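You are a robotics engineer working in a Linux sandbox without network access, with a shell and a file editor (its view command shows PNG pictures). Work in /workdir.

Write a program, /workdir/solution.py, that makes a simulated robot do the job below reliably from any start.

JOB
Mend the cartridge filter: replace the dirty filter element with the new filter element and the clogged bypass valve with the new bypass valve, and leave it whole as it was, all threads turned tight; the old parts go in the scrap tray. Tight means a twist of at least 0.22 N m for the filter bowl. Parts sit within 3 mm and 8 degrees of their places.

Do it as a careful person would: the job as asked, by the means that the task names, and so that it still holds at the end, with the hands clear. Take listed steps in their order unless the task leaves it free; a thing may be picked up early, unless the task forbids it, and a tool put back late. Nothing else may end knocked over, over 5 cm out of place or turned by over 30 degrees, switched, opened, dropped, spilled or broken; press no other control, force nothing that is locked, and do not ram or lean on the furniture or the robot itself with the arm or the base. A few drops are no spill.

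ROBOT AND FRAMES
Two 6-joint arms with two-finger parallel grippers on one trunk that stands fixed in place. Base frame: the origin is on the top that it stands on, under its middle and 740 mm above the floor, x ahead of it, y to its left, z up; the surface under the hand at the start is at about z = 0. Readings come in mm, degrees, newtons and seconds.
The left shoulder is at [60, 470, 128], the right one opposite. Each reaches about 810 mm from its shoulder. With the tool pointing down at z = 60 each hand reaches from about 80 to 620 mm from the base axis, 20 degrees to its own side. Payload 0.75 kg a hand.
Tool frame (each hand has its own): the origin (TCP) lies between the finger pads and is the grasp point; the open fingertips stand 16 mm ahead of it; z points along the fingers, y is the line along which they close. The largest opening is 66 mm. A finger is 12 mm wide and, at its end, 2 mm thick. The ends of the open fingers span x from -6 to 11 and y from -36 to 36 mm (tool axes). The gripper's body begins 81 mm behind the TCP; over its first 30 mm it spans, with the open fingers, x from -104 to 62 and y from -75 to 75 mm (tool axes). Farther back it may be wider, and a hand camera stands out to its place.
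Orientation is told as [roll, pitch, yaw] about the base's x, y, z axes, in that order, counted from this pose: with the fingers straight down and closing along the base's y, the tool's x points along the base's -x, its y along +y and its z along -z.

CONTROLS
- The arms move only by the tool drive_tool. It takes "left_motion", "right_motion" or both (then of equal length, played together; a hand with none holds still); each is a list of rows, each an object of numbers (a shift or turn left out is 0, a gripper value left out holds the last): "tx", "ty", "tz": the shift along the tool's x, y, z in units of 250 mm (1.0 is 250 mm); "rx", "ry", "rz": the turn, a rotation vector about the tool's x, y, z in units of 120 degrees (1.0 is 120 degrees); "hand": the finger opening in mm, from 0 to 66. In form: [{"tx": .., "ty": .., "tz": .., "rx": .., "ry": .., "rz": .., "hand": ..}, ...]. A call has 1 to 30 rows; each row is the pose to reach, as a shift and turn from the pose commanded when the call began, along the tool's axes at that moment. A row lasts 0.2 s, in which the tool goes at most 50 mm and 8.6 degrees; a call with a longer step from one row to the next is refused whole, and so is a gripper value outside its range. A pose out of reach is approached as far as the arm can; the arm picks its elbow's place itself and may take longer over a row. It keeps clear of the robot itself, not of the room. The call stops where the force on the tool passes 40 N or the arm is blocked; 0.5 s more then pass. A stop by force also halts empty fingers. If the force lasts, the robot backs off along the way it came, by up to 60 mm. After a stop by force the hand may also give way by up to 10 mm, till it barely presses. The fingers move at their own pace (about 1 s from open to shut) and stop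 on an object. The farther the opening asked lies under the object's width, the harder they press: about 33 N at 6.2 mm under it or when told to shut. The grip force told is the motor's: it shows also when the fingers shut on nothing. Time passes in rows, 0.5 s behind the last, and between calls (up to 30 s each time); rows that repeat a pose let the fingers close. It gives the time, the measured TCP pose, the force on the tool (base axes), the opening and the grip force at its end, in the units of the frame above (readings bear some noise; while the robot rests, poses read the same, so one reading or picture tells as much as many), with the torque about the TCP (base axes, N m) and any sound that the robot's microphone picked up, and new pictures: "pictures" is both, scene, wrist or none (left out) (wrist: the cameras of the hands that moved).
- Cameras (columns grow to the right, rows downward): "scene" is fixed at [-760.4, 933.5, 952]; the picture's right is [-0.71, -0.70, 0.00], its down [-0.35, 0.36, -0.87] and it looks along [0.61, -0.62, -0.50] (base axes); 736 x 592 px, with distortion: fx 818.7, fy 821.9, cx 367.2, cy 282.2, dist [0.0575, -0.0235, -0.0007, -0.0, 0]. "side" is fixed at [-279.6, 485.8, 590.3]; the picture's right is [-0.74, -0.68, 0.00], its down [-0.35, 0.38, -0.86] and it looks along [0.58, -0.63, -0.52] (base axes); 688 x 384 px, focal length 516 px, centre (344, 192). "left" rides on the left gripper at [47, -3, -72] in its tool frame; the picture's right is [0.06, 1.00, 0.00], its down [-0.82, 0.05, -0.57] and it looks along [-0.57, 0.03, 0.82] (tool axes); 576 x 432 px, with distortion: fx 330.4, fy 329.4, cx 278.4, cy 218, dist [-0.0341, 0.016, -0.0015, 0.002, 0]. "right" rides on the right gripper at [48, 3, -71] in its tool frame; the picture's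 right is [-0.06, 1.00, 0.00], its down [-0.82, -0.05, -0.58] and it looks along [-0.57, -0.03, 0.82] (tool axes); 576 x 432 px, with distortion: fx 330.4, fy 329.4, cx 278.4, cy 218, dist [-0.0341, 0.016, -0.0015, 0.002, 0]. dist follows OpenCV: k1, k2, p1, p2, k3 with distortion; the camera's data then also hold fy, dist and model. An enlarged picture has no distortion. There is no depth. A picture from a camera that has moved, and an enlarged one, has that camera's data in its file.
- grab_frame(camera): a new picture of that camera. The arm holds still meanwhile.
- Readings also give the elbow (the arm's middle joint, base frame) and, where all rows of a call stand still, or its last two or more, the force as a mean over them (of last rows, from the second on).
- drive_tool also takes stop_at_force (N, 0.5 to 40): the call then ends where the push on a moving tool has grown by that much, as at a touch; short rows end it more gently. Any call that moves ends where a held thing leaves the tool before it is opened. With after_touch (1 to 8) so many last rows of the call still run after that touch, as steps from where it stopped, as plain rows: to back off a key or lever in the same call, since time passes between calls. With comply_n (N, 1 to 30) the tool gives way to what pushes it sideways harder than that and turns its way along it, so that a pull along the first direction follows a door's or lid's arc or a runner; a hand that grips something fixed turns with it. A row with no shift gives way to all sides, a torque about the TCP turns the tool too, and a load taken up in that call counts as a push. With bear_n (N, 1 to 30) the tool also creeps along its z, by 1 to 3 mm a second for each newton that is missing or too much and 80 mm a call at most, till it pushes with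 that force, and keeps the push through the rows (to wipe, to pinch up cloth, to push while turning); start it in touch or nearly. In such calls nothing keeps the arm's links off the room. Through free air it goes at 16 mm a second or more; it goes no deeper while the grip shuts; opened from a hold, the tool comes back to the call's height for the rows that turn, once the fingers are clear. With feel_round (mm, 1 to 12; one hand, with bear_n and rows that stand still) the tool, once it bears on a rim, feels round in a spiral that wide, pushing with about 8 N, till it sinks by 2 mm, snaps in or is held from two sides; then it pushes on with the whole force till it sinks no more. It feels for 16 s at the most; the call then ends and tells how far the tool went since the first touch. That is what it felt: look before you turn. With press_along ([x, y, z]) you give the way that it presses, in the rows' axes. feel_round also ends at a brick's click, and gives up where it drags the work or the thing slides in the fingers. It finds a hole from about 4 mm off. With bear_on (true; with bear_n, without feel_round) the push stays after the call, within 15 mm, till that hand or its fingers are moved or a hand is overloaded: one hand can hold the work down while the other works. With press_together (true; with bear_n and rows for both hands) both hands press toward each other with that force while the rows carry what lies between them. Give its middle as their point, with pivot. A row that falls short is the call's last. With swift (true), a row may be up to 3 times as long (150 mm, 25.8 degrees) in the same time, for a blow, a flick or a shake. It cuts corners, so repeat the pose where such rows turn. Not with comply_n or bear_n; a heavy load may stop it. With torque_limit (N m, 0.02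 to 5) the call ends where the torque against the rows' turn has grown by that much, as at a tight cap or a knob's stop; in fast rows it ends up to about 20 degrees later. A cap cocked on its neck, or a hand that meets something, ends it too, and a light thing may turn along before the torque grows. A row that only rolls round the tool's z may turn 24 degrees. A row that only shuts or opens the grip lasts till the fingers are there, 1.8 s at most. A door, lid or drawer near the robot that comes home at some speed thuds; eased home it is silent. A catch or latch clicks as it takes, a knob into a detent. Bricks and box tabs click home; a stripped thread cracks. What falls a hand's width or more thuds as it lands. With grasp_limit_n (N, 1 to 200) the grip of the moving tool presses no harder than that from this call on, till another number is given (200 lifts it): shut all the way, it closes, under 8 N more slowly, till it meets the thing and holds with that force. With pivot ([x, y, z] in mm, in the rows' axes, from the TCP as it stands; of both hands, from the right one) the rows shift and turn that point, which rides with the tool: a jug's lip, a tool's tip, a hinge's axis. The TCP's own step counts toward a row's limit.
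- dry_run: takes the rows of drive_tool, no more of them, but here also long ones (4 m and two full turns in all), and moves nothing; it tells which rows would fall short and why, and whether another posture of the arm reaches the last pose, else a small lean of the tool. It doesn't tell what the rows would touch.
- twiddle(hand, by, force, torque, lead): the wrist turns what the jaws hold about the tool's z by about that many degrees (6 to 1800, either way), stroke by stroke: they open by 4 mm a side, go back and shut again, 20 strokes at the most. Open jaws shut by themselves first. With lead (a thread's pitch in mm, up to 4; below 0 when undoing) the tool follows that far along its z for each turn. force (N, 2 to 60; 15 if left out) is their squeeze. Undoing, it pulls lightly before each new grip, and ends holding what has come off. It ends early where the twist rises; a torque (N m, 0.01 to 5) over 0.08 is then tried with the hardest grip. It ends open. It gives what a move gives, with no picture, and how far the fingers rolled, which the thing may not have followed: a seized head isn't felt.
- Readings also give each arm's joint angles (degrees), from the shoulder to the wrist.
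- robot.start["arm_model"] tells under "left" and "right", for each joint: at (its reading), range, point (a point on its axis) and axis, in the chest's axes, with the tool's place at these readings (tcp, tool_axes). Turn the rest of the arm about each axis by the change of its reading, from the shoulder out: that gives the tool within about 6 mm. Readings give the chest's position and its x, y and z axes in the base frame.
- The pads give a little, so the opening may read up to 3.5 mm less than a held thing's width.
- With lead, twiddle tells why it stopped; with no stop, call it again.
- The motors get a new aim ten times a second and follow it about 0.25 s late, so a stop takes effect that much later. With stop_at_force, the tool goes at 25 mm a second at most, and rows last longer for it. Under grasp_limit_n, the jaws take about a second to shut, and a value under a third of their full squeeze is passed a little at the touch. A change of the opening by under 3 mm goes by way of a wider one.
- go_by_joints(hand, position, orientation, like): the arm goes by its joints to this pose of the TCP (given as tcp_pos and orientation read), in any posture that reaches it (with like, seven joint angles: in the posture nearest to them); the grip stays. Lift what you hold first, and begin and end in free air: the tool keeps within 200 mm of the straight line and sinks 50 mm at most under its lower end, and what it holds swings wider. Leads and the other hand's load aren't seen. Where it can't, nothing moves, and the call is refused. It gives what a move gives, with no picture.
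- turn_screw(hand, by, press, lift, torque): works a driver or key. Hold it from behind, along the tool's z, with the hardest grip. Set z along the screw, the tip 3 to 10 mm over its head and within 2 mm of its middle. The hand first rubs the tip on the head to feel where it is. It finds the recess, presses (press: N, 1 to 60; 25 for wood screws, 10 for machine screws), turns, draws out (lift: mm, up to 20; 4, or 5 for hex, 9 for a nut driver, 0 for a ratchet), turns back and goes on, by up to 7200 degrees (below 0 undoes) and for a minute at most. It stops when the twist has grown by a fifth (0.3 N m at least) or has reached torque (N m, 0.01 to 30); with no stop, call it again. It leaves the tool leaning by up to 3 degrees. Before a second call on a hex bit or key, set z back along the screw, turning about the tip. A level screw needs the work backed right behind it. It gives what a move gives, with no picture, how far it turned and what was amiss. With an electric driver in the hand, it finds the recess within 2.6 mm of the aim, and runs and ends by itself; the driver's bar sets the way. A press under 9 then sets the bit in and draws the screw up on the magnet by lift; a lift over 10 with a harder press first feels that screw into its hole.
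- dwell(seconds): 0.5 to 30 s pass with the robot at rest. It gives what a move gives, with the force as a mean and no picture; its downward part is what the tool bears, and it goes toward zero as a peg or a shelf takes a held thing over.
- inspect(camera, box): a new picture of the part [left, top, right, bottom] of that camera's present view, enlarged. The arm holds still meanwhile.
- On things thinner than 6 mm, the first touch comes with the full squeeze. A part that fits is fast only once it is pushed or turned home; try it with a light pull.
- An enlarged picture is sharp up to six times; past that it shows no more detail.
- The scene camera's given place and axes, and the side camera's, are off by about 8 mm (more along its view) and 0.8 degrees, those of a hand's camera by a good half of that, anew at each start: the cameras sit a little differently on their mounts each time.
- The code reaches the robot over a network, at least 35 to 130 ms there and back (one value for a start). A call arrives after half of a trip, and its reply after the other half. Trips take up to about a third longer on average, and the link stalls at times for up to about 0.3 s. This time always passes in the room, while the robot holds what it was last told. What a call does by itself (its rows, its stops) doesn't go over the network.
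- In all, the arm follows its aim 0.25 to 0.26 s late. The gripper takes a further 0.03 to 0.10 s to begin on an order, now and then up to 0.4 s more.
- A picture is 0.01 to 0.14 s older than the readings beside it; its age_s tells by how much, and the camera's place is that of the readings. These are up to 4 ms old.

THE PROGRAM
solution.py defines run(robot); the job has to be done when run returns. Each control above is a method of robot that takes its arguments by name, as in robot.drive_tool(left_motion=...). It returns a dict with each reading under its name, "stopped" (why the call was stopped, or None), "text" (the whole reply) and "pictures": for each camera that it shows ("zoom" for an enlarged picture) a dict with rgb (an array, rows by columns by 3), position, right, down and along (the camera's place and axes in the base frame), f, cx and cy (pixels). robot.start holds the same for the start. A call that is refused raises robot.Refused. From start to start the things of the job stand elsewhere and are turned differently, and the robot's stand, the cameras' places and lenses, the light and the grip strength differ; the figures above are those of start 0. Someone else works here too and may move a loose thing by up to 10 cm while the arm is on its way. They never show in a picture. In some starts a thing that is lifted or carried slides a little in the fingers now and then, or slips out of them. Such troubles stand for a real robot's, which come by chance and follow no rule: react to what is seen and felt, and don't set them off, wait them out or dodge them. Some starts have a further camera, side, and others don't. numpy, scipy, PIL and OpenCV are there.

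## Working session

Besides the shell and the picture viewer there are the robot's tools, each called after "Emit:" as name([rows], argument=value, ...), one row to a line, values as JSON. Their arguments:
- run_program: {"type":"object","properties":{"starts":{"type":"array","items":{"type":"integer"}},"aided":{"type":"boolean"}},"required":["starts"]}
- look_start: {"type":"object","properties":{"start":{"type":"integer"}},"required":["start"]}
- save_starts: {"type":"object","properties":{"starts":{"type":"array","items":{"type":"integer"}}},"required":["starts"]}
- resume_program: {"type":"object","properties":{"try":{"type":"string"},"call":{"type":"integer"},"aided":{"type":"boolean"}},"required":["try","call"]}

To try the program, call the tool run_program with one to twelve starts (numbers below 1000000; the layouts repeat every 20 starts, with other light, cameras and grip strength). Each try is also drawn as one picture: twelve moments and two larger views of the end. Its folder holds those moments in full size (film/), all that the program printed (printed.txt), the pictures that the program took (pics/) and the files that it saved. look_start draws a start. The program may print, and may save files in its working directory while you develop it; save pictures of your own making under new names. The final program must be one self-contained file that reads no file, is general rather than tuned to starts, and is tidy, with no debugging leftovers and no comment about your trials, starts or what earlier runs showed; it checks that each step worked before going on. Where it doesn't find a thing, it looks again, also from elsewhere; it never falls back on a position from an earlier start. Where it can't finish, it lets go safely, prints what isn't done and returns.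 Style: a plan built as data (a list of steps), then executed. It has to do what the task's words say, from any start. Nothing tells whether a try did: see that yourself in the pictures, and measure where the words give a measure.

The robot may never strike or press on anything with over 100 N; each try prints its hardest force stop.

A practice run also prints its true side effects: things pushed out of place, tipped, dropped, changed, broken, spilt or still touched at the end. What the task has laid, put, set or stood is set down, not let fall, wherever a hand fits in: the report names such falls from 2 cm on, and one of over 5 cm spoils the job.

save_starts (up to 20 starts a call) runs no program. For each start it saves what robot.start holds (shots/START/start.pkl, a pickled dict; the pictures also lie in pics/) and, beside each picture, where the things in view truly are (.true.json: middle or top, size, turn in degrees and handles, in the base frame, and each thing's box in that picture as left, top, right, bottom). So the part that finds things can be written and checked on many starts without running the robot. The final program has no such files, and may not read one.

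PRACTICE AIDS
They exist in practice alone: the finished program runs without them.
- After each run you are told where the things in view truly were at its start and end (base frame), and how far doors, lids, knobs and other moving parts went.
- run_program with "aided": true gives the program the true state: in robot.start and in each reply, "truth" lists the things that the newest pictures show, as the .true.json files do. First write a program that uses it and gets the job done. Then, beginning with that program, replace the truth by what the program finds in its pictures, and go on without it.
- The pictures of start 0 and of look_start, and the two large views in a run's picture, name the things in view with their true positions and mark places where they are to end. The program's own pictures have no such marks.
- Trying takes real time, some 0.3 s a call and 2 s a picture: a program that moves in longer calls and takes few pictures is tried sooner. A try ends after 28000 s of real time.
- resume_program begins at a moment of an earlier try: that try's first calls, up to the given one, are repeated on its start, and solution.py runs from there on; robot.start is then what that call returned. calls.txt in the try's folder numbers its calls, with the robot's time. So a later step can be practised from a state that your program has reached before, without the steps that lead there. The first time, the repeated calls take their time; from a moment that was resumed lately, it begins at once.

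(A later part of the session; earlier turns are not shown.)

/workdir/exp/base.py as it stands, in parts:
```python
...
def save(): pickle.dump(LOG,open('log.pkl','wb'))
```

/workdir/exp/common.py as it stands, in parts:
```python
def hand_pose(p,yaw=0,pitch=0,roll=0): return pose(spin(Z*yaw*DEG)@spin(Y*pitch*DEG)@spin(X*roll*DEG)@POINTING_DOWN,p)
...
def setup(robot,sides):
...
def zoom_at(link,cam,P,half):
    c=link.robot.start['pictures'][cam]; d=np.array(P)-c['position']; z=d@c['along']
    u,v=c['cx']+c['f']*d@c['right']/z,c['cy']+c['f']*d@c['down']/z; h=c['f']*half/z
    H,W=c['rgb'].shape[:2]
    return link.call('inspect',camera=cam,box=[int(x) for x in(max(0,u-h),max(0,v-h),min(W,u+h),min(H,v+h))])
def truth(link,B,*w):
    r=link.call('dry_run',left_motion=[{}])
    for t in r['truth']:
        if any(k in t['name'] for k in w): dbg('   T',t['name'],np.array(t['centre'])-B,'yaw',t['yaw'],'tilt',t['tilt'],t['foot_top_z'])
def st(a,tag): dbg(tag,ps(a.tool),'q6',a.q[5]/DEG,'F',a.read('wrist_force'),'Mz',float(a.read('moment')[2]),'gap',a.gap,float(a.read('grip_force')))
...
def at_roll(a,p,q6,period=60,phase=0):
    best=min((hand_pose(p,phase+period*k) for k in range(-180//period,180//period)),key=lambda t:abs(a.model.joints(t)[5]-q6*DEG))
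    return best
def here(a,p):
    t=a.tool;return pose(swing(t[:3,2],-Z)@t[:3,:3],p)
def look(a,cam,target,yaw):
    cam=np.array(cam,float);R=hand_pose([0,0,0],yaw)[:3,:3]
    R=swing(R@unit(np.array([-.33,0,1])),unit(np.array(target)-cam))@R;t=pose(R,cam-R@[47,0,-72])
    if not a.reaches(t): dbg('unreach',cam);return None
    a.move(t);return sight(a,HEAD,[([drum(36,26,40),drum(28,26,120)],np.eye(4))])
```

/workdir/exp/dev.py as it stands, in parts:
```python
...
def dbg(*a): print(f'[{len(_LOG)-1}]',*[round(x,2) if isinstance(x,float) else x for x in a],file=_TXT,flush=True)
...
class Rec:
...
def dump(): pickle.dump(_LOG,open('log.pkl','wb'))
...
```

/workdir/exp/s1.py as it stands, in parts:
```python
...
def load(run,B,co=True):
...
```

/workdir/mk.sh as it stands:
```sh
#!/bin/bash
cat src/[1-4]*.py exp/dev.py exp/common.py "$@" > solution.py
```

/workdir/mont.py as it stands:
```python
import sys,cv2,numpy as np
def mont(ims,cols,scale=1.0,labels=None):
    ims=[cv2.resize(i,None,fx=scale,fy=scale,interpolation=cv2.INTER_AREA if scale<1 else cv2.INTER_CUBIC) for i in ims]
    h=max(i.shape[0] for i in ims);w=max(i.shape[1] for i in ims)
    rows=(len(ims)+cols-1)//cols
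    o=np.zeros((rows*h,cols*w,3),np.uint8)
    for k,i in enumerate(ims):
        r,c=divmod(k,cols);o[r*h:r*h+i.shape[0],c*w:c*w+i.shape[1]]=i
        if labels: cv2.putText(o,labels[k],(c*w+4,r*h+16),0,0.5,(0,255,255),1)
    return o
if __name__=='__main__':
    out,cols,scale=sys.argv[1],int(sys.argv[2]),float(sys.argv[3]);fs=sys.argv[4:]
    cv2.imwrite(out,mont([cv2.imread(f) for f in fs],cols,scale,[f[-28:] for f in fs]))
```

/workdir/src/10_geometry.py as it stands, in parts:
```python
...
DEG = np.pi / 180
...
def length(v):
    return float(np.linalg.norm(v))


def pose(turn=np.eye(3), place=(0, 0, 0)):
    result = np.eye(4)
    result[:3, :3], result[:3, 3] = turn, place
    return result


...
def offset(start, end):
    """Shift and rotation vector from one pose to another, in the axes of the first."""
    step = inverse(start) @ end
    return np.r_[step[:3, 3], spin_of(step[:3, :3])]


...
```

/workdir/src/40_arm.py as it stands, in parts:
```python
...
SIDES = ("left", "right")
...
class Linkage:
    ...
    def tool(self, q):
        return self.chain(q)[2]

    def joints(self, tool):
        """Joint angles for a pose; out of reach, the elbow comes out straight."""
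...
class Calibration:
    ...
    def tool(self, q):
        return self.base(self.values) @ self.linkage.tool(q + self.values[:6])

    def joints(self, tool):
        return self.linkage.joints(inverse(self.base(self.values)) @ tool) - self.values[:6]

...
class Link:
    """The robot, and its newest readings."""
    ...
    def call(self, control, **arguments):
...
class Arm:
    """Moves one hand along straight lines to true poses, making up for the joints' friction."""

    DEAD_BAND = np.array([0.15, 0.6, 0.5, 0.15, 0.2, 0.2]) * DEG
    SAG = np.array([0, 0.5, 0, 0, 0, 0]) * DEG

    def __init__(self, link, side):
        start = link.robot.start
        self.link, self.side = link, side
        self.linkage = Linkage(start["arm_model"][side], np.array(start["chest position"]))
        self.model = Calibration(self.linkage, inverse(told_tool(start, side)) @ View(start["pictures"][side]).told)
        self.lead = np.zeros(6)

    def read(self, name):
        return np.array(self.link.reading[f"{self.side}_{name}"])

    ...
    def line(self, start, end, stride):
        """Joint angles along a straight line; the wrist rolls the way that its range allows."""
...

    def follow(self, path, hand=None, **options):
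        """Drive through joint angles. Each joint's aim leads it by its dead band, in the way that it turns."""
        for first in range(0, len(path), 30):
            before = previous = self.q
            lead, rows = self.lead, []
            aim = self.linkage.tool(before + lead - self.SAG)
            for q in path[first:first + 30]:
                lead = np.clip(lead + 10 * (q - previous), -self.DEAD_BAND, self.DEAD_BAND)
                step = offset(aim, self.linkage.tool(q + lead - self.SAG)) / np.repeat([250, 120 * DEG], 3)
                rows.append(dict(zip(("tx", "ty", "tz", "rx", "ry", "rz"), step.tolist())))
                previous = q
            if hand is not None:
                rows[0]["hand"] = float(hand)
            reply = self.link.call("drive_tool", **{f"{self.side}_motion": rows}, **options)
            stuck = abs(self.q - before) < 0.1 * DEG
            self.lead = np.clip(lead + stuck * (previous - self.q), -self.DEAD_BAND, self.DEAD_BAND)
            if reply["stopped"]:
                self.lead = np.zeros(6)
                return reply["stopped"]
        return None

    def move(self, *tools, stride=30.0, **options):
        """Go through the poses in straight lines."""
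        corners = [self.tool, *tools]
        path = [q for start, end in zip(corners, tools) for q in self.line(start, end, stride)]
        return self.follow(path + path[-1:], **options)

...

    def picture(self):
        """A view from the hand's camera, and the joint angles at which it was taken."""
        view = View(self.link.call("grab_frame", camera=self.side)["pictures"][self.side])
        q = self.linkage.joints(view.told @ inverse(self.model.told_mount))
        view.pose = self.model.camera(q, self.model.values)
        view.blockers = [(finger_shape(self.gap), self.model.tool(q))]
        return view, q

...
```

```bash
cd /workdir && cat exp/e2.py | cut -c1-220; cat exp/a3.py | cut -c1-200 | head -30
```

```text
def run(robot):
    try:
        arms={h:A(robot,h) for h in('left','right')}
        T={t['name']:t for t in robot.start['truth']}
        B=np.array(T['filter bowl']['centre'])*[1,1,0]
        for a in arms.values(): a.log('start')
        park={'left':[250,380,300],'right':[250,-380,300]}
        for h,a in arms.items(): a.go(park[h],rpy(0,0,0))
        rng=np.random.default_rng(1)
        main='left' if B[1]>0 else 'right'
        for h,a in arms.items():
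            n=0
            while n<(36 if h==main else 14):
                yaw=rng.uniform(-100,100); R=rz(np.radians(yaw))@rpy(rng.uniform(-25,25),rng.uniform(-10,30),0)
                cam=np.array([rng.uniform(-170,60),rng.uniform(-170,170),rng.uniform(230,330)])+B
                p=cam-R@[47,0,-72]
                d=R.T@(B-cam); d/=np.linalg.norm(d)
                if not(-0.42<d[0]<-0.22 and abs(d[1])<0.3): continue
                if p[0]>350 or p[0]<150 or p[2]<185: continue
                q=ik(h,p,R)
                if q is None or q[2]<np.radians(35) or not(0.5<q[4]<np.radians(120)) or abs(q[5])>2.7 or abs(q[3])>1.2: continue
                a.go(p,R,hold=2,pictures='wrist',tag='view'); n+=1
            a.go(park[h],rpy(0,0,0))
    finally: save()
exec(open('exp/base.py').read())
import json
np.set_printoptions(precision=1,suppress=True,linewidth=200)
L=pickle.load(open('runs/004_start7/log.pkl','rb'))
d=L[2];c=d['pictures']['left'];R=rpy(*d['left_orientation']);o=R.T@(c['position']-d['left_tcp_pos']);C=R.T@np.c_[c['right'],c['down'],c['along']]
K=np.array([[c['f'],0,c['cx']],[0,c['fy'],c['cy']],[0,0,1]])
def ray(u,v): return C@np.r_[cv2.undistortPoints(np.array([[[u,v]]],float),K,c['dist'])[0,0],1]
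def tri(obs):
    A=[];b=[]
    for (u,v),y in obs:
        r=ray(u,v);r/=np.linalg.norm(r);P=np.eye(3)-np.outer(r,r);A.append(P);b.append(P@(o-[0,y,0]))
    return np.linalg.lstsq(np.vstack(A),np.hstack(b),rcond=None)[0]
print(o)
print('A',tri([((161,147),-33),((222,151),-15)]),tri([((384,161),33),((324,157),15)]),tri([((161,147),-33),((384,161),33)]))
print('B',tri([((165,178),-33),((224,181),-15)]),tri([((377,189),33),((320,186),15)]),tri([((165,178),-33),((377,189),33)]))
print('notch',tri([((139,195),-33),((208,196),-15),((271,165),0)][:2]))
y0=tri([((161,147),-33),((384,161),33)])[1]
for u,v,y in((59,432,-34),(443,432,34),(162,432,-16),(343,432,16)):
    r=ray(u,v); print(o+r*(y+y0-o[1])/r[1])
# outer edge as intersection of planes
def plane(a,b,y):
    n=np.cross(ray(*a),ray(*b));return n/np.linalg.norm(n)
for a,b in ((plane((158,147),(0,182),0),plane((272,154),(133,216),0)),(plane((388,161),(576,228),0),plane((277,154),(415,232),0))):
    t=np.cross(a,b);print(t/t[2]*-50)
```

```bash
cd /workdir && cat > exp/e5.py <<'EOF'
def run(robot):
    robot=Rec(robot)
    try:
        link=Link(robot);a=Arm(link,'left')
        a.move(hand_pose([300,100,230],-60))
        def d(*rows): link.call('drive_tool',left_motion=[dict(zip(('tx','ty','tz'),(np.array(r)/250).tolist())) for r in rows])
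        def P(): return np.r_[a.read('tcp_pos'),a.read('orientation')]
        def cyc(): d([20,20,-20],[20,20,-20],[10,10,-10],[3,3,-3],[0,0,0],[0,0,0]);return P()
        out=[cyc() for i in range(10)];dbg('cycles\n',np.array(out))
        for i in range(20): d([0,0,0])
        dbg('after zeros',P(),cyc())
        for i in range(10): d([0,0,10],[0,0,10]);d([0,0,-10],[0,0,-10])
        dbg('after z pairs',P(),cyc())
        out=[]
        for i in range(30): d([0,-.4,0]);out.append(P()[0])
        dbg('tiny',np.array(out));d([0,12,0]);dbg(cyc())
        out=[]
        for i in range(6):
            d([20,20,-20]);link.call('go_by_joints',hand='left',position=[300,100,230],orientation=[0,0,-60]);out.append(np.r_[P(),link.reading['time'],cyc()])
        dbg('gbj\n',np.array(out))
    except Exception: dbg(traceback.format_exc())
    finally: dump()
EOF
./mk.sh exp/e5.py
```

```text
(no output)
```

Emit:
run_program(starts=[7], aided=true)

```text
start 7: the program ran to its end; ended at 103 s after 103 calls; force stops 0; side effects: none; picture: runs/009_start7/film.png
truly, at the start (base frame, mm): new filter element middle [253.0, -192.0, 31.0], turned -157.0 degrees; new bypass valve middle [209.0, 13.0, 15.0], turned -53.0 degrees; filter bowl middle [315.0, 38.0, 78.0], turned -90.0 degrees; scrap tray top [325.0, 183.0, 4.0], turned -90.0 degrees; tall wing nut middle [254.0, 316.0, 62.0], turned -90.0 degrees; pushrod middle [326.0, 311.0, 39.0], turned -90.0 degrees; scrap tray middle [325.0, 183.0, 15.0], turned -90.0 degrees; pushrod middle [326.0, 351.0, 39.0], turned -90.0 degrees; oil filler cap middle [254.0, 371.0, 30.0], turned -90.0 degrees; pushrod middle [326.0, 391.0, 39.0], turned -90.0 degrees; tall wing nut middle [254.0, 426.0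, 62.0], turned -90.0 degrees; long-shafted drive gear middle [322.0, -271.0, 39.0], turned -90.0 degrees; bronze bush middle [258.0, -271.0, 15.0], turned -90.0 degrees; pushrod middle [326.0, 431.0, 39.0], turned -90.0 degrees; cartridge filter leaflet middle [585.0, 63.0, 133.0], turned -87.0 degrees; clear rocker cover middle [450.0, 418.0, 43.0], turned -90.0 degrees
truly, at the end (base frame, mm): new filter element middle [253.0, -192.0, 31.0], turned -157.0 degrees; new bypass valve middle [209.0, 13.0, 15.0], turned -53.0 degrees; filter bowl middle [315.0, 38.0, 78.0], turned -90.0 degrees; scrap tray top [325.0, 183.0, 4.0], turned -90.0 degrees; scrap tray middle [325.0, 183.0, 15.0], turned -90.0 degrees; tall wing nut middle [254.0, 316.0, 62.0], turned -90.0 degrees; pushrod middle [326.0, 311.0, 39.0], turned -90.0 degrees; pushrod middle [326.0, 351.0, 39.0], turned -90.0 degrees; cartridge filter leaflet middle [585.0, 63.0, 133.0], turned -87.0 degrees; long-shafted drive gear middle [322.0, -271.0, 39.0], turned -90.0 degrees; oil filler cap middle [254.0, 371.0, 30.0], turned -90.0 degrees; bronze bush middle [258.0, -271.0, 15.0], turned -90.0 degrees; pushrod middle [326.0, 391.0, 39.0], turned -90.0 degrees; tall wing nut middle [254.0, 426.0, 62.0], turned -90.0 degrees; black idler gear middle [322.0, -343.0, 31.0], turned -90.0 degrees; pushrod middle [326.0, 431.0, 39.0], turned -90.0 degrees
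```

```bash
cd /workdir && d=$(ls -d runs/* | tail -1); cat $d/dbg.txt | cut -c1-250
```

```text
[11] cycles
 [[301.1 100.6 228.    0.    0.3 -60.4]
 [301.7  99.2 227.9   0.    0.3 -60.4]
 [301.  100.1 228.8   0.    0.3 -60.5]
 [301.5  98.7 228.9   0.    0.3 -60.5]
 [301.1  99.9 228.9   0.    0.3 -60.5]
 [301.4 100.2 228.1   0.    0.1 -60.5]
 [302.4  99.7 229.9   0.    0.3 -60.5]
 [302.   99.2 230.4   0.    0.3 -60.5]
 [301.8  99.5 229.6   0.    0.3 -60.5]
 [301.1 101.4 229.2   0.    0.3 -60.5]]
[32] after zeros [301.8  99.9 229.3   0.    0.  -60.5] [300.3 100.6 230.    0.    0.3 -60.4]
[53] after z pairs [301.1  97.4 225.4   0.    0.2 -60.4] [300.1  99.7 229.2   0.    0.3 -60.4]
[83] tiny [300.1 300.2 299.8 299.9 299.9 299.3 299.2 299.3 298.4 298.4 297.8 297.8 297.8 297.8 296.8 296.8 296.9 296.  295.9 295.8 295.8 294.2 293.8 293.7 293.  293.  293.  292.5 292.  291.6]
[85] [300.4  99.9 227.9   0.    0.1 -60.4]
[103] gbj
 [[299.1 101.8 226.6   0.    0.8 -60.4  85.  299.2 104.7 225.1   0.    1.  -60.1]
 [298.7 103.1 224.3   0.    1.2 -60.2  88.3 299.8 103.8 225.2   0.    1.2 -60. ]
 [299.  102.8 224.3   0.    1.2 -60.2  91.7 299.5 104.2 223.7   0.    1.2 -60. ]
 [298.5 102.8 224.5   0.    1.2 -60.2  95.  299.  102.2 223.4   0.    1.2 -60. ]
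 [299.1 103.1 224.3   0.    1.3 -60.2  98.3 299.7 103.9 225.5   0.    1.2 -60. ]
 [299.  103.3 223.6   0.    1.3 -60.2 101.6 300.4 102.6 224.6   0.    1.2 -60.1]]
```

```bash
cd /workdir && cat > exp/e5.py <<'EOF'
def run(robot):
    robot=Rec(robot);out=[]
    try:
        link=Link(robot);rng=np.random.default_rng(0)
        arms={s:Arm(link,s) for s in SIDES}
        for s,g in(('left',1),('right',-1)):
            link.call('go_by_joints',hand=s,position=[260,380*g,260],orientation=[0,0,0])
        for s,g in(('left',1),('right',-1)):
            a=arms[s];aim=[hand_pose([260,380*g,260])]
            def go(qs):
                for f in range(0,len(qs),30):
                    rows=[dict(zip(("tx","ty","tz","rx","ry","rz"),(offset(aim[0],a.linkage.tool(q))/np.repeat([250,120*DEG],3)).tolist())) for q in qs[f:f+30]]
                    link.call('drive_tool',**{s+'_motion':rows});aim[0]=a.linkage.tool(qs[f:f+30][-1])
                return a.q
            for p in([260,380,200],[230,250,190],[350,200,200],[300,100,200],[330,0,190],[200,-50,170],[260,380,260]):
                t=hand_pose(np.array(p)*[1,g,1],rng.uniform(-80,10)*g);go(a.line(aim[0],t,30));c=a.linkage.joints(t)
                for n in(1,1,15):
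                    out.append([g,n,*c,*np.concatenate([go([c+d*k*DEG for k in[1.5,2.5,2.5,1.5,.7,.3,.1]+[0]*n])-c for d in(1,-1)])])
    except Exception: dbg(traceback.format_exc())
    finally: dump();np.save('id.npy',np.array(out))
EOF
./mk.sh exp/e5.py
```

```text
(no output)
```

Emit:
run_program(starts=[7,2,16], aided=true)

```text
start 7: the program ran to its end; ended at 294 s after 100 calls; force stops 0; side effects: none; picture: runs/010_start7/film.png
truly, at the start (base frame, mm): new filter element middle [253.0, -192.0, 31.0], turned -157.0 degrees; new bypass valve middle [209.0, 13.0, 15.0], turned -53.0 degrees; filter bowl middle [315.0, 38.0, 78.0], turned -90.0 degrees; scrap tray top [325.0, 183.0, 4.0], turned -90.0 degrees; tall wing nut middle [254.0, 316.0, 62.0], turned -90.0 degrees; pushrod middle [326.0, 311.0, 39.0], turned -90.0 degrees; scrap tray middle [325.0, 183.0, 15.0], turned -90.0 degrees; pushrod middle [326.0, 351.0, 39.0], turned -90.0 degrees; oil filler cap middle [254.0, 371.0, 30.0], turned -90.0 degrees; pushrod middle [326.0, 391.0, 39.0], turned -90.0 degrees; tall wing nut middle [254.0, 426.0, 62.0], turned -90.0 degrees; long-shafted drive gear middle [322.0, -271.0, 39.0], turned -90.0 degrees; bronze bush middle [258.0, -271.0, 15.0], turned -90.0 degrees; pushrod middle [326.0, 431.0, 39.0], turned -90.0 degrees; cartridge filter leaflet middle [585.0, 63.0, 133.0], turned -87.0 degrees; clear rocker cover middle [450.0, 418.0, 43.0], turned -90.0 degrees
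truly, at the end (base frame, mm): new filter element middle [253.0, -192.0, 31.0], turned -157.0 degrees; new bypass valve middle [209.0, 13.0, 15.0], turned -53.0 degrees; filter bowl middle [315.0, 38.0, 78.0], turned -90.0 degrees; scrap tray top [325.0, 183.0, 4.0], turned -90.0 degrees; tall wing nut middle [254.0, 426.0, 62.0], turned -90.0 degrees; tall wing nut middle [254.0, 316.0, 62.0], turned -90.0 degrees; oil filler cap middle [254.0, 371.0, 30.0], turned -90.0 degrees; pushrod middle [326.0, 391.0, 39.0], turned -90.0 degrees; pushrod middle [326.0, 351.0, 39.0], turned -90.0 degrees; pushrod middle [326.0, 431.0, 39.0], turned -90.0 degrees; pushrod middle [326.0, 311.0, 39.0], turned -90.0 degrees; black idler gear middle [322.0, -343.0, 31.0], turned -90.0 degrees; bronze bush middle [258.0, -343.0, 15.0], turned -90.0 degrees; long-shafted drive gear middle [322.0, -271.0, 39.0], turned -90.0 degrees; bronze bush middle [258.0, -271.0, 15.0], turned -90.0 degrees; clear rocker cover middle [450.0, 418.0, 43.0], turned -90.0 degrees

start 2: the program ran to its end; ended at 295 s after 100 calls; force stops 0; side effects: none; picture: runs/010_start2/film.png
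truly, at the start (base frame, mm): new filter element middle [404.0, -71.0, 31.0], turned 166.0 degrees; new bypass valve middle [162.0, -249.0, 15.0], turned -158.0 degrees; filter bowl middle [315.0, -62.0, 78.0], turned -90.0 degrees; scrap tray top [325.0, 83.0, 4.0], turned -90.0 degrees; tall wing nut middle [254.0, 216.0, 62.0], turned -90.0 degrees; scrap tray middle [325.0, 83.0, 15.0], turned -90.0 degrees; pushrod middle [326.0, 211.0, 39.0], turned -90.0 degrees; pushrod middle [326.0, 251.0, 39.0], turned -90.0 degrees; oil filler cap middle [254.0, 271.0, 30.0], turned -90.0 degrees; long-shafted drive gear middle [322.0, -371.0, 39.0], turned -90.0 degrees; pushrod middle [326.0, 291.0, 39.0], turned -90.0 degrees; bronze bush middle [258.0, -371.0, 15.0], turned -90.0 degrees; tall wing nut middle [254.0, 326.0, 62.0], turned -90.0 degrees; pushrod middle [326.0, 331.0, 39.0], turned -90.0 degrees; black idler gear middle [322.0, -443.0, 31.0], turned -90.0 degrees; cartridge filter leaflet middle [609.0, -69.0, 133.0], turned -91.0 degrees
truly, at the end (base frame, mm): new filter element middle [404.0, -71.0, 31.0], turned 166.0 degrees; new bypass valve middle [162.0, -249.0, 15.0], turned -158.0 degrees; filter bowl middle [315.0, -62.0, 78.0], turned -90.0 degrees; scrap tray top [325.0, 83.0, 4.0], turned -90.0 degrees; tall wing nut middle [254.0, 326.0, 62.0], turned -90.0 degrees; pushrod middle [326.0, 331.0, 39.0], turned -90.0 degrees; long-shafted drive gear middle [322.0, -371.0, 39.0], turned -90.0 degrees; bronze bush middle [258.0, -371.0, 15.0], turned -90.0 degrees; pushrod middle [326.0, 291.0, 39.0], turned -90.0 degrees; black idler gear middle [322.0, -443.0, 31.0], turned -90.0 degrees; bronze bush middle [258.0, -443.0, 15.0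], turned -90.0 degrees; tall wing nut middle [254.0, 216.0, 62.0], turned -90.0 degrees; oil filler cap middle [254.0, 271.0, 30.0], turned -90.0 degrees; pushrod middle [326.0, 251.0, 39.0], turned -90.0 degrees; pushrod middle [326.0, 211.0, 39.0], turned -90.0 degrees; blue breather middle [403.0, 495.0, 16.0], turned -90.0 degrees

start 16: the program ran to its end; ended at 295 s after 100 calls; force stops 0; side effects: none; picture: runs/010_start16/film.png
truly, at the start (base frame, mm): new filter element middle [383.0, -235.0, 31.0], turned 36.0 degrees; new bypass valve middle [408.0, -85.0, 15.0], turned 60.0 degrees; filter bowl middle [315.0, -12.0, 78.0], turned -90.0 degrees; scrap tray top [325.0, 132.0, 4.0], turned -90.0 degrees; tall wing nut middle [254.0, 265.0, 62.0], turned -90.0 degrees; scrap tray middle [325.0, 132.0, 15.0], turned -90.0 degrees; pushrod middle [326.0, 260.0, 39.0], turned -90.0 degrees; pushrod middle [326.0, 300.0, 39.0], turned -90.0 degrees; long-shafted drive gear middle [322.0, -321.0, 39.0], turned -90.0 degrees; cartridge filter leaflet middle [567.0, 21.0, 133.0], turned -90.0 degrees; bronze bush middle [258.0, -321.0, 15.0], turned -90.0 degrees; pushrod middle [326.0, 340.0, 39.0], turned -90.0 degrees; oil filler cap middle [254.0, 321.0, 30.0], turned -90.0 degrees; tall wing nut middle [254.0, 375.0, 62.0], turned -90.0 degrees; black idler gear middle [322.0, -393.0, 31.0], turned -90.0 degrees; pushrod middle [326.0, 380.0, 39.0], turned -90.0 degrees
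truly, at the end (base frame, mm): new filter element middle [383.0, -235.0, 31.0], turned 36.0 degrees; new bypass valve middle [408.0, -85.0, 15.0], turned 60.0 degrees; filter bowl middle [315.0, -12.0, 78.0], turned -90.0 degrees; scrap tray top [325.0, 132.0, 4.0], turned -90.0 degrees; tall wing nut middle [254.0, 375.0, 62.0], turned -90.0 degrees; tall wing nut middle [254.0, 265.0, 62.0], turned -90.0 degrees; pushrod middle [326.0, 380.0, 39.0], turned -90.0 degrees; pushrod middle [326.0, 340.0, 39.0], turned -90.0 degrees; oil filler cap middle [254.0, 321.0, 30.0], turned -90.0 degrees; black idler gear middle [322.0, -393.0, 31.0], turned -90.0 degrees; pushrod middle [326.0, 300.0, 39.0], turned -90.0 degrees; bronze bush middle [258.0, -393.0, 15.0], turned -90.0 degrees; long-shafted drive gear middle [322.0, -321.0, 39.0], turned -90.0 degrees; bronze bush middle [258.0, -321.0, 15.0], turned -90.0 degrees; pushrod middle [326.0, 260.0, 39.0], turned -90.0 degrees; clear rocker cover middle [450.0, 367.0, 43.0], turned -90.0 degrees
```

```bash
cd /workdir && cat runs/010*/dbg.txt | cut -c1-200; python3 - <<'EOF'
import numpy as np,glob
np.set_printoptions(precision=2,suppress=True,linewidth=220)
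for n,f in enumerate(sorted(glob.glob('runs/010*/id.npy'))):
    A=np.load(f);print(f)
    for g in(1,-1):
        B=A[A[:,0]==g][:,2:].reshape(-1,3,18)*57.296
        c=B[:,0,:6];b=(B[...,6:12]+B[...,12:])/2;w=(B[...,6:12]-B[...,12:])/2
        if n==0 and g==1:
            for i in range(len(c)): print(c[i].round(),'b',b[i].mean(0),'w',w[i,:2].mean(0))
        print(' mean b',b.mean((0,1)),'w',w[:,:2].mean((0,1)),'w15',w[:,2].mean(0),'noise',(B[:,0,6:]-B[:,1,6:]).reshape(-1,6).std(0)/1.41)
EOF
```

```text
runs/010_start16/id.npy
[-24. -15. 110.   0.  85.  -2.] b [-0.08  0.34  0.43 -0.    0.1   0.12] w [0.14 0.3  0.33 0.03 0.22 0.09]
[-52.  -4. 102.   0.  82.   3.] b [ 0.02  0.5   0.56 -0.13 -0.13  0.1 ] w [0.21 0.54 0.25 0.12 0.23 0.14]
[-43.  18.  75.   0.  86.  33.] b [-0.1   0.88  0.47  0.03 -0.02 -0.04] w [0.21 0.7  0.27 0.09 0.2  0.17]
[-57.  27.  63.   0.  90.  21.] b [-0.01  1.06  0.42 -0.04 -0.08 -0.03] w [0.19 0.66 0.32 0.08 0.09 0.13]
[-60.  58.  13.   0. 109. -53.] b [-0.01  1.31  0.38 -0.06  0.02 -0.07] w [ 0.19  0.25 -0.78  0.18  0.56 -0.  ]
[-75.  53.  26.   0. 101. -77.] b [ 0.05  1.49  0.07 -0.11  0.18  0.08] w [ 0.15  0.88 -0.05  0.17  0.2   0.09]
[-24. -15.  98.   0.  97.   1.] b [-0.1   0.4   0.44 -0.07  0.01 -0.01] w [ 0.1   0.48  0.13  0.14  0.33 -0.05]
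 mean b [-0.03  0.86  0.39 -0.06  0.01  0.02] w [0.17 0.55 0.07 0.11 0.26 0.08] w15 [ 0.15  0.67 -0.16  0.14  0.34  0.06] noise [0.13 0.16 0.32 0.09 0.21 0.17]
 mean b [-0.01  0.83  0.48 -0.02 -0.01 -0.01] w [0.15 0.64 0.14 0.19 0.24 0.07] w15 [0.11 0.51 0.24 0.17 0.17 0.12] noise [0.07 0.28 0.56 0.07 0.37 0.11]
runs/010_start2/id.npy
 mean b [ 0.01  0.9   0.49 -0.09 -0.03  0.06] w [0.13 0.53 0.17 0.11 0.19 0.12] w15 [0.11 0.52 0.17 0.13 0.12 0.08] noise [0.09 0.19 0.3  0.08 0.2  0.17]
 mean b [-0.    0.83  0.46 -0.02  0.03  0.01] w [0.12 0.64 0.17 0.13 0.21 0.11] w15 [0.1  0.56 0.04 0.13 0.23 0.16] noise [0.13 0.16 0.24 0.1  0.19 0.14]
runs/010_start7/id.npy
 mean b [ 0.03  0.77  0.55 -0.01 -0.05  0.02] w [ 0.14  0.8  -0.13  0.14  0.39  0.11] w15 [0.15 0.54 0.17 0.13 0.19 0.02] noise [0.15 0.21 0.31 0.07 0.2  0.15]
 mean b [ 0.01  0.84  0.4  -0.06  0.07  0.03] w [0.21 0.59 0.22 0.11 0.22 0.17] w15 [0.13 0.53 0.09 0.1  0.23 0.13] noise [0.07 0.28 0.48 0.09 0.25 0.14]
```

```bash
cd /workdir && python3 - <<'EOF'
s=open('src/40_arm.py').read()
s=s.replace("""    DEAD_BAND = np.array([0.15, 0.6, 0.5, 0.15, 0.2, 0.2]) * DEG
    SAG = np.array([0, 0.5, 0, 0, 0, 0]) * DEG
""","""    DEAD_BAND = np.array([0.15, 0.58, 0.27, 0.12, 0.2, 0.1]) * DEG
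""")
s=s.replace("""        self.lead = np.zeros(6)

    def read""","""        self.aim, self.aim_doubt = self.q - self.sag(self.q), 25.0

    @staticmethod
    def sag(q):
        forearm = np.sin(q[1] + q[2])
        return np.array([0, np.sin(q[1]) + 0.6 * forearm, 0.45 * forearm, 0, 0, 0]) * DEG

    def read""")
i=s.index("    def follow(");j=s.index("    def picture(")
s=s[:i]+'''    def drive(self, aims, hand=None, **options):
        """Send joint aims as rows, and keep track of the commanded pose."""
        start = self.linkage.tool(self.aim)
        steps = [offset(start, self.linkage.tool(aim)) / np.repeat([250, 120 * DEG], 3) for aim in aims]
        rows = [dict(zip(("tx", "ty", "tz", "rx", "ry", "rz"), step.round(7).tolist())) for step in steps]
        if hand is not None:
            rows[0]["hand"] = float(hand)
        reply = self.link.call("drive_tool", **{f"{self.side}_motion": rows}, **options)
        self.aim = aims[-1]
        if reply["stopped"] or "bear_n" in options:
            self.aim, self.aim_doubt = self.q, 25.0
        return reply["stopped"]

    def follow(self, path, touching=False, **options):
        """Drive through joint angles. Each joint's aim leads it by its dead band, in the way that it turns."""
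        previous = self.q
        lead, aims = self.aim + self.sag(previous) - previous, []
        self.aim_doubt += 0.15 + (length((path[-1] - previous)[:5]) / (6 * DEG)) ** 2
        for q in path:
            lead = np.clip(np.clip(lead, -self.DEAD_BAND, self.DEAD_BAND) + 10 * (q - previous),
                           -self.DEAD_BAND, self.DEAD_BAND)
            aims.append(q + lead - self.sag(q))
            previous = q
        for first in range(0, len(aims), 30):
            stopped = self.drive(aims[first:first + 30], **options)
            if stopped:
                return stopped
        if not touching:
            self.aim_doubt /= self.aim_doubt + 1
            self.aim = self.aim + self.aim_doubt * np.clip(self.q - previous, -1.5 * DEG, 1.5 * DEG)
        return None

    def move(self, *tools, stride=30.0, **options):
        """Go through the poses in straight lines, and ease into the last."""
        corners = [self.tool, *tools]
        path = [self.q] + [q for start, end in zip(corners, tools) for q in self.line(start, end, stride)]
        ending = [path[-1] + share * (path[-2] - path[-1]) for share in (0.4, 0.1, 0, 0)]
        return self.follow(path[1:-1] + ending, **options)

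    def settle(self, tool, across=0.7, height=1.2, tries=6):
        """Correct the hand's pose in free air until it is read within the tolerances."""
        for _ in range(tries):
            miss = tool[:3, 3] - self.tool[:3, 3]
            if length(miss[:2]) < across and abs(miss[2]) < height:
                break
            self.move(tool)

    def grip(self, opening, **options):
        """Set the fingers, with the arm slack where it stands."""
        self.drive([self.q - self.sag(self.q)], **options)
        self.drive([self.aim], opening, **options)

    def roll(self, angle, step=20 * DEG, **options):
        turns = np.linspace(0, angle, int(np.ceil(abs(angle) / step)) + 1)[1:]
        return self.drive([self.aim + np.r_[np.zeros(5), turn] for turn in turns], **options)

'''+s[j:]
open('src/40_arm.py','w').write(s)
EOF
cat >> exp/common.py <<'EOF'
def open_filter(a,link,B):
    a.move(at_roll(a,[0,0,170],130),hand=56)
    for i in range(5):
        t=at_roll(a,[0,0,132.5+1.67*i],130);a.move(t,stride=10);a.settle(t);a.grip(0)
        a.roll(-240*DEG);st(a,'rolled')
        if i<4: a.grip(56);a.move(here(a,[0,0,137+1.67*i]));a.roll(240*DEG)
    truth(link,B,'bowl')
    a.move(here(a,[0,0,148]),stride=3,touching=True);st(a,'pull')
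    a.move(here(a,[0,0,228]),stride=8);truth(link,B,'bowl')
    a.move(hand_pose([-130,110,228],0),hand_pose([-130,110,115],0));a.move(hand_pose([-130,110,103],0),stride=2,touching=True);st(a,'set');a.grip(60);truth(link,B,'bowl')
    a.move(hand_pose([-130,110,170],0))
EOF
cat > exp/e6.py <<'EOF'
def run(robot):
    robot=Rec(robot);views=[]
    try:
        link,arms,B=setup(robot,['left']);a=arms['left']
        open_filter(a,link,B)
        H=lambda x,y,z:hand_pose([x,y,z],0)
        def go(x,y,z,**o): a.move(H(x,y,z),**o);a.settle(H(x,y,z))
        go(0,0,140,hand=50);go(0,0,109.5,stride=8);st(a,'at valve');a.grip(0);st(a,'grip')
        a.move(H(0,0,118),stride=2,touching=True);st(a,'pull');truth(link,B,'clog','dirty')
        go(0,0,150);views.append(a.picture()[0]);zoom_at(link,'scene',B+Z*115,45);truth(link,B,'clog','dirty')
        for dx,dy in((0,0),(1.5,0),(0,-2.5),(-3.5,0)):
            go(dx,dy,125);a.move(H(dx,dy,107),stride=2,touching=True);st(a,f'ins {dx} {dy}');truth(link,B,'clog')
        go(0,0,150);a.move(H(60,145,150),H(60,145,45));a.move(H(60,145,34),stride=2,touching=True);st(a,'tray');a.grip(40);a.move(H(60,145,150));truth(link,B,'clog')
        go(0,0,150,hand=66);go(0,0,115);go(0,0,80,stride=8);a.grip(0);st(a,'grip');truth(link,B,'dirty')
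        a.move(H(0,0,90),stride=2,touching=True);st(a,'pull');truth(link,B,'dirty')
        go(0,0,170,stride=8);views.append(a.picture()[0]);zoom_at(link,'scene',B+Z*70,60);truth(link,B,'dirty')
        for dx,dy in((0,0),(2,0),(0,-3.5)):
            go(dx,dy,145)
            for z in(130,115,100,77):
                a.move(H(dx,dy,z),stride=3,touching=True);st(a,f'ins {dx} {dy} {z}')
                if a.tool[2,3]>z+5: break
            truth(link,B,'dirty')
        go(0,0,170,stride=8);a.move(H(-30,145,170),H(-30,145,68));a.move(H(-30,145,55),stride=2,touching=True);st(a,'tray');a.grip(66);a.move(H(-30,145,170));truth(link,B,'dirty')
        for cam,yaw in(((-120,0,240),0),((-20,130,240),-70),((-50,0,230),0),((-30,-80,240),70),((-90,60,210),-20)):
            views.append(look(a,cam,Z*50,yaw))
    except Exception: dbg(traceback.format_exc())
    finally:
        dump();pickle.dump([v.__dict__|{'blockers':[(g[1]) for g in v.blockers]} for v in views if v],open('views.pkl','wb'))
EOF
./mk.sh exp/e6.py
```

```text
(no output)
```

Emit:
run_program(starts=[7], aided=true)

```text
start 7: the program ran to its end; ended at 306 s after 198 calls; force stops 0; side effects: none; picture: runs/011_start7/film.png
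truly, at the start (base frame, mm): new filter element middle [253.0, -192.0, 31.0], turned -157.0 degrees; new bypass valve middle [209.0, 13.0, 15.0], turned -53.0 degrees; filter bowl middle [315.0, 38.0, 78.0], turned -90.0 degrees; scrap tray top [325.0, 183.0, 4.0], turned -90.0 degrees; tall wing nut middle [254.0, 316.0, 62.0], turned -90.0 degrees; pushrod middle [326.0, 311.0, 39.0], turned -90.0 degrees; scrap tray middle [325.0, 183.0, 15.0], turned -90.0 degrees; pushrod middle [326.0, 351.0, 39.0], turned -90.0 degrees; oil filler cap middle [254.0, 371.0, 30.0], turned -90.0 degrees; pushrod middle [326.0, 391.0, 39.0], turned -90.0 degrees; tall wing nut middle [254.0, 426.0, 62.0], turned -90.0 degrees; long-shafted drive gear middle [322.0, -271.0, 39.0], turned -90.0 degrees; bronze bush middle [258.0, -271.0, 15.0], turned -90.0 degrees; pushrod middle [326.0, 431.0, 39.0], turned -90.0 degrees; cartridge filter leaflet middle [585.0, 63.0, 133.0], turned -87.0 degrees; clear rocker cover middle [450.0, 418.0, 43.0], turned -90.0 degrees
truly, at the end (base frame, mm): new filter element middle [253.0, -192.0, 31.0], turned -157.0 degrees; new bypass valve middle [209.0, 13.0, 15.0], turned -53.0 degrees; filter bowl middle [185.0, 146.0, 52.0], turned -38.0 degrees; dirty filter element middle [284.0, 181.0, 35.0], turned -90.0 degrees; clogged bypass valve middle [373.0, 182.0, 19.0], turned -92.0 degrees; scrap tray top [325.0, 183.0, 4.0], turned -90.0 degrees; scrap tray middle [325.0, 183.0, 15.0], turned -90.0 degrees; tall wing nut middle [254.0, 316.0, 62.0], turned -90.0 degrees; bronze bush middle [258.0, -343.0, 15.0], turned -90.0 degrees; pushrod middle [326.0, 311.0, 39.0], turned -90.0 degrees; black idler gear middle [322.0, -343.0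, 31.0], turned -90.0 degrees; bronze bush middle [258.0, -271.0, 15.0], turned -90.0 degrees; long-shafted drive gear middle [322.0, -271.0, 39.0], turned -90.0 degrees; cartridge filter leaflet middle [585.0, 63.0, 133.0], turned -87.0 degrees; pushrod middle [326.0, 351.0, 39.0], turned -90.0 degrees; oil filler cap middle [254.0, 371.0, 30.0], turned -90.0 degrees
```

```bash
cd /workdir && d=$(ls -d runs/* | tail -1); grep -v sight $d/dbg.txt | cut -c1-200; ls $d/pics | grep png | tail -9
```

```text
[1] True
[3] True
[5] miss [ 0.7  1.5 -2.1]
[7] miss [-2.4 -0.2  3. ]
[9] miss [ 1.3 -1.1 -2.2]
[11] miss [-1.1  0.4  2.4]
[13] miss [-1.6 -0.6 -0.7]
[15] miss [ 2.5 -1.4 -2.5]
[16] [-0.   0.1  0.  -1.4 -0.4  2.3  1.   3.5  1.  -0.  -0.1 -0.1  1.1  1.9 -3.3  0.7  0.3 -0.3]
[23] rolled [ -0.2  -0.2 134. ] z[ 0.1 -0.4] q6 -121.02 F [-2.7  5.7 -1.7] Mz -0.04 gap 39.1 21.3
[37] rolled [  0.   -0.1 137.4] z[ 0.  -0.2] q6 -121.07 F [ 1.8 -3.2  3.1] Mz -0.04 gap 39.1 20.9
[50] rolled [  0.1  -0.1 136.4] z[-0.1 -0.1] q6 -121.34 F [-1.   1.6  0.2] Mz -0.01 gap 39.1 20.7
[59] rolled [  0.   -0.  139.9] z[ 0.3 -0.1] q6 -121.38 F [0.5 0.4 1.7] Mz -0.05 gap 39.1 20.7
[71] rolled [  0.4   0.1 139.8] z[ 0.1 -0.2] q6 -121.63 F [ 0.8 -1.6  0.4] Mz -0.01 gap 39.1 21.3
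[72]    T filter bowl [ 0. -1. 86.] yaw 26.0 tilt 0 [34.0, 138.0]
[73] pull [ -0.5   0.9 145. ] z[0.1 0.4] q6 -122.06 F [-3.6  6.2 -3.2] Mz 0.01 gap 39.1 21.0
[75]    T filter bowl [  0.   0. 173.] yaw 26.0 tilt 0 [121.0, 225.0]
[77] set [-129.1  110.2  106.6] z[ 0.  -0.2] q6 -71.13 F [-1.7  0.7 13.3] Mz 0.09 gap 38.6 19.7
[80]    T filter bowl [-130.  108.   52.] yaw -38.0 tilt 0 [0.0, 104.0]
[85] at valve [ -0.1  -0.6 110.2] z[-0.   0.1] q6 -62.27 F [ 0.2 -0.4  2.2] Mz 0.0 gap 49.7 0.1
[87] grip [  0.2  -1.1 109.7] z[0.1 0.1] q6 -62.42 F [ 1.9 -2.7  2.1] Mz -0.01 gap 20.7 21.3
[88] pull [  0.2   0.4 112.7] z[-0.3  0.3] q6 -62.13 F [ 0.6 -1.5 -2.7] Mz -0.01 gap 20.7 20.9
[94]    T dirty filter element [ 0.  0. 57.] yaw -91.0 tilt 0 [26.0, 88.0]
[94]    T clogged bypass valve [ -1.  -1. 132.] yaw -90.0 tilt 0 [117.0, 147.0]
[96] ins 0 0 [ -0.5   0.6 109.8] z[ 0.2 -0.2] q6 -61.98 F [-0.8  1.5  1.9] Mz 0.01 gap 20.7 20.7
[97]    T clogged bypass valve [ 0.  0. 92.] yaw -90.0 tilt 0 [77.0, 107.0]
[99] ins 1.5 0 [  1.3  -1.2 118.4] z[ 0.3 -0.4] q6 -62.16 F [-0.9  0.6 14.9] Mz 0.02 gap 20.7 21.2
[100]    T clogged bypass valve [  1.  -2. 101.] yaw -90.0 tilt 1 [86.0, 116.0]
[107] ins 0 -2.5 [  0.5  -1.5 118.6] z[ 0.6 -0.5] q6 -62.07 F [-3.6  6.4 15.7] Mz 0.04 gap 20.7 21.2
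[108]    T clogged bypass valve [  1.  -2. 101.] yaw -90.0 tilt 1 [86.0, 116.0]
[114] ins -3.5 0 [ -0.8  -1.1 119.2] z[ 0.7 -1.4] q6 -62.21 F [ 2.1 -3.7 14.7] Mz -0.01 gap 20.7 20.6
[115]    T clogged bypass valve [ -1.  -2. 102.] yaw -91.0 tilt 6 [85.0, 119.0]
[122] tray [ 60.2 144.5  36.9] z[ 0. -0.] q6 -45.03 F [-1.7  1.1 11.1] Mz 0.06 gap 20.7 21.0
[126]    T clogged bypass valve [ 58. 144.  19.] yaw -92.0 tilt 0 [4.0, 34.0]
[140] grip [ 0.3 -0.2 78.9] z[-0.1 -0.1] q6 -61.63 F [ 1.7 -2.5  1.1] Mz 0.01 gap 53.1 20.7
[141]    T dirty filter element [ 0. -1. 57.] yaw -91.0 tilt 0 [26.0, 88.0]
[142] pull [ 0.6  0.1 84.2] z[-0.2  0.3] q6 -61.51 F [ 1.2 -2.9 -4.2] Mz 0.01 gap 53.1 20.8
[143]    T dirty filter element [ 0.  0. 62.] yaw -91.0 tilt 0 [31.0, 94.0]
[148]    T dirty filter element [  0.   0. 148.] yaw -90.0 tilt 0 [117.0, 180.0]
[156] ins 0 0 130 [  0.2  -0.7 132.9] z[ 0.2 -0.2] q6 -61.97 F [ 0.1 -1.1  1.3] Mz 0.02 gap 53.1 20.4
[157] ins 0 0 115 [  0.3   0.1 116.4] z[0.1 0. ] q6 -62.0 F [ 0.2 -1.4  1.8] Mz 0.0 gap 53.1 21.3
[158] ins 0 0 100 [  0.2  -0.2 101.8] z[ 0.2 -0.1] q6 -62.21 F [0.3 1.3 1.7] Mz -0.06 gap 53.1 21.7
[159] ins 0 0 77 [ 0.3 -0.2 79.9] z[-0.  -0.2] q6 -62.05 F [ 1.4 -0.1  1.2] Mz -0.02 gap 53.1 20.7
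[160]    T dirty filter element [ 0. -1. 58.] yaw -90.0 tilt 0 [27.0, 89.0]
[163] ins 2 0 130 [  1.9  -0.1 128.5] z[-0.1 -0.3] q6 -61.84 F [ 0.5 -0.7 -2.8] Mz 0.02 gap 53.1 20.8
[164] ins 2 0 115 [  0.9  -0.1 119. ] z[ 0.2 -0.4] q6 -61.79 F [-1.9  2.3 -0.3] Mz 0.03 gap 53.1 21.0
[165] ins 2 0 100 [  0.6   0.1 105.4] z[ 0.4 -0.6] q6 -62.01 F [-1.3 -0.9  1.9] Mz 0.01 gap 53.1 21.4
[166]    T dirty filter element [ 0.  0. 83.] yaw -90.0 tilt 1 [52.0, 115.0]
[172] ins 0 -3.5 130 [ -0.3  -3.  130.5] z[ 0.2 -0.3] q6 -62.23 F [0.4 0.3 1.1] Mz 0.03 gap 53.1 20.9
[173] ins 0 -3.5 115 [  1.1  -0.9 116.8] z[0.3 0. ] q6 -62.05 F [ 0.  -0.1  2.6] Mz 0.08 gap 53.1 20.8
[174] ins 0 -3.5 100 [  0.8  -0.9 103.8] z[0.1 0.1] q6 -61.88 F [-1.6  5.1  2.9] Mz 0.01 gap 53.1 21.0
[175] ins 0 -3.5 77 [ 0.4 -0.5 79.8] z[-0.   0.4] q6 -62.13 F [-1.4  4.9  3.8] Mz -0.01 gap 53.1 21.1
[176]    T dirty filter element [ 0. -1. 58.] yaw -90.0 tilt 1 [26.0, 90.0]
[184] tray [-30.  143.9  56.7] z[ 0.1 -0.1] q6 -54.71 F [ 0.6 -0.9  8.3] Mz 0.01 gap 53.1 20.6
[188]    T dirty filter element [-31. 143.  35.] yaw -90.0 tilt 0 [4.0, 66.0]
115_left.png
116_zoom.png
176_left.png
177_zoom.png
225_left.png
227_left.png
229_left.png
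231_left.png
234_left.png
```

```bash
cd /workdir && rm -f v/*; d=runs/011_start7/pics; python3 mont.py v/m.png 3 0.9 $d/115_left.png $d/176_left.png $d/116_zoom.png $d/225_left.png $d/229_left.png $d/177_zoom.png
```

```text
(no output)
```

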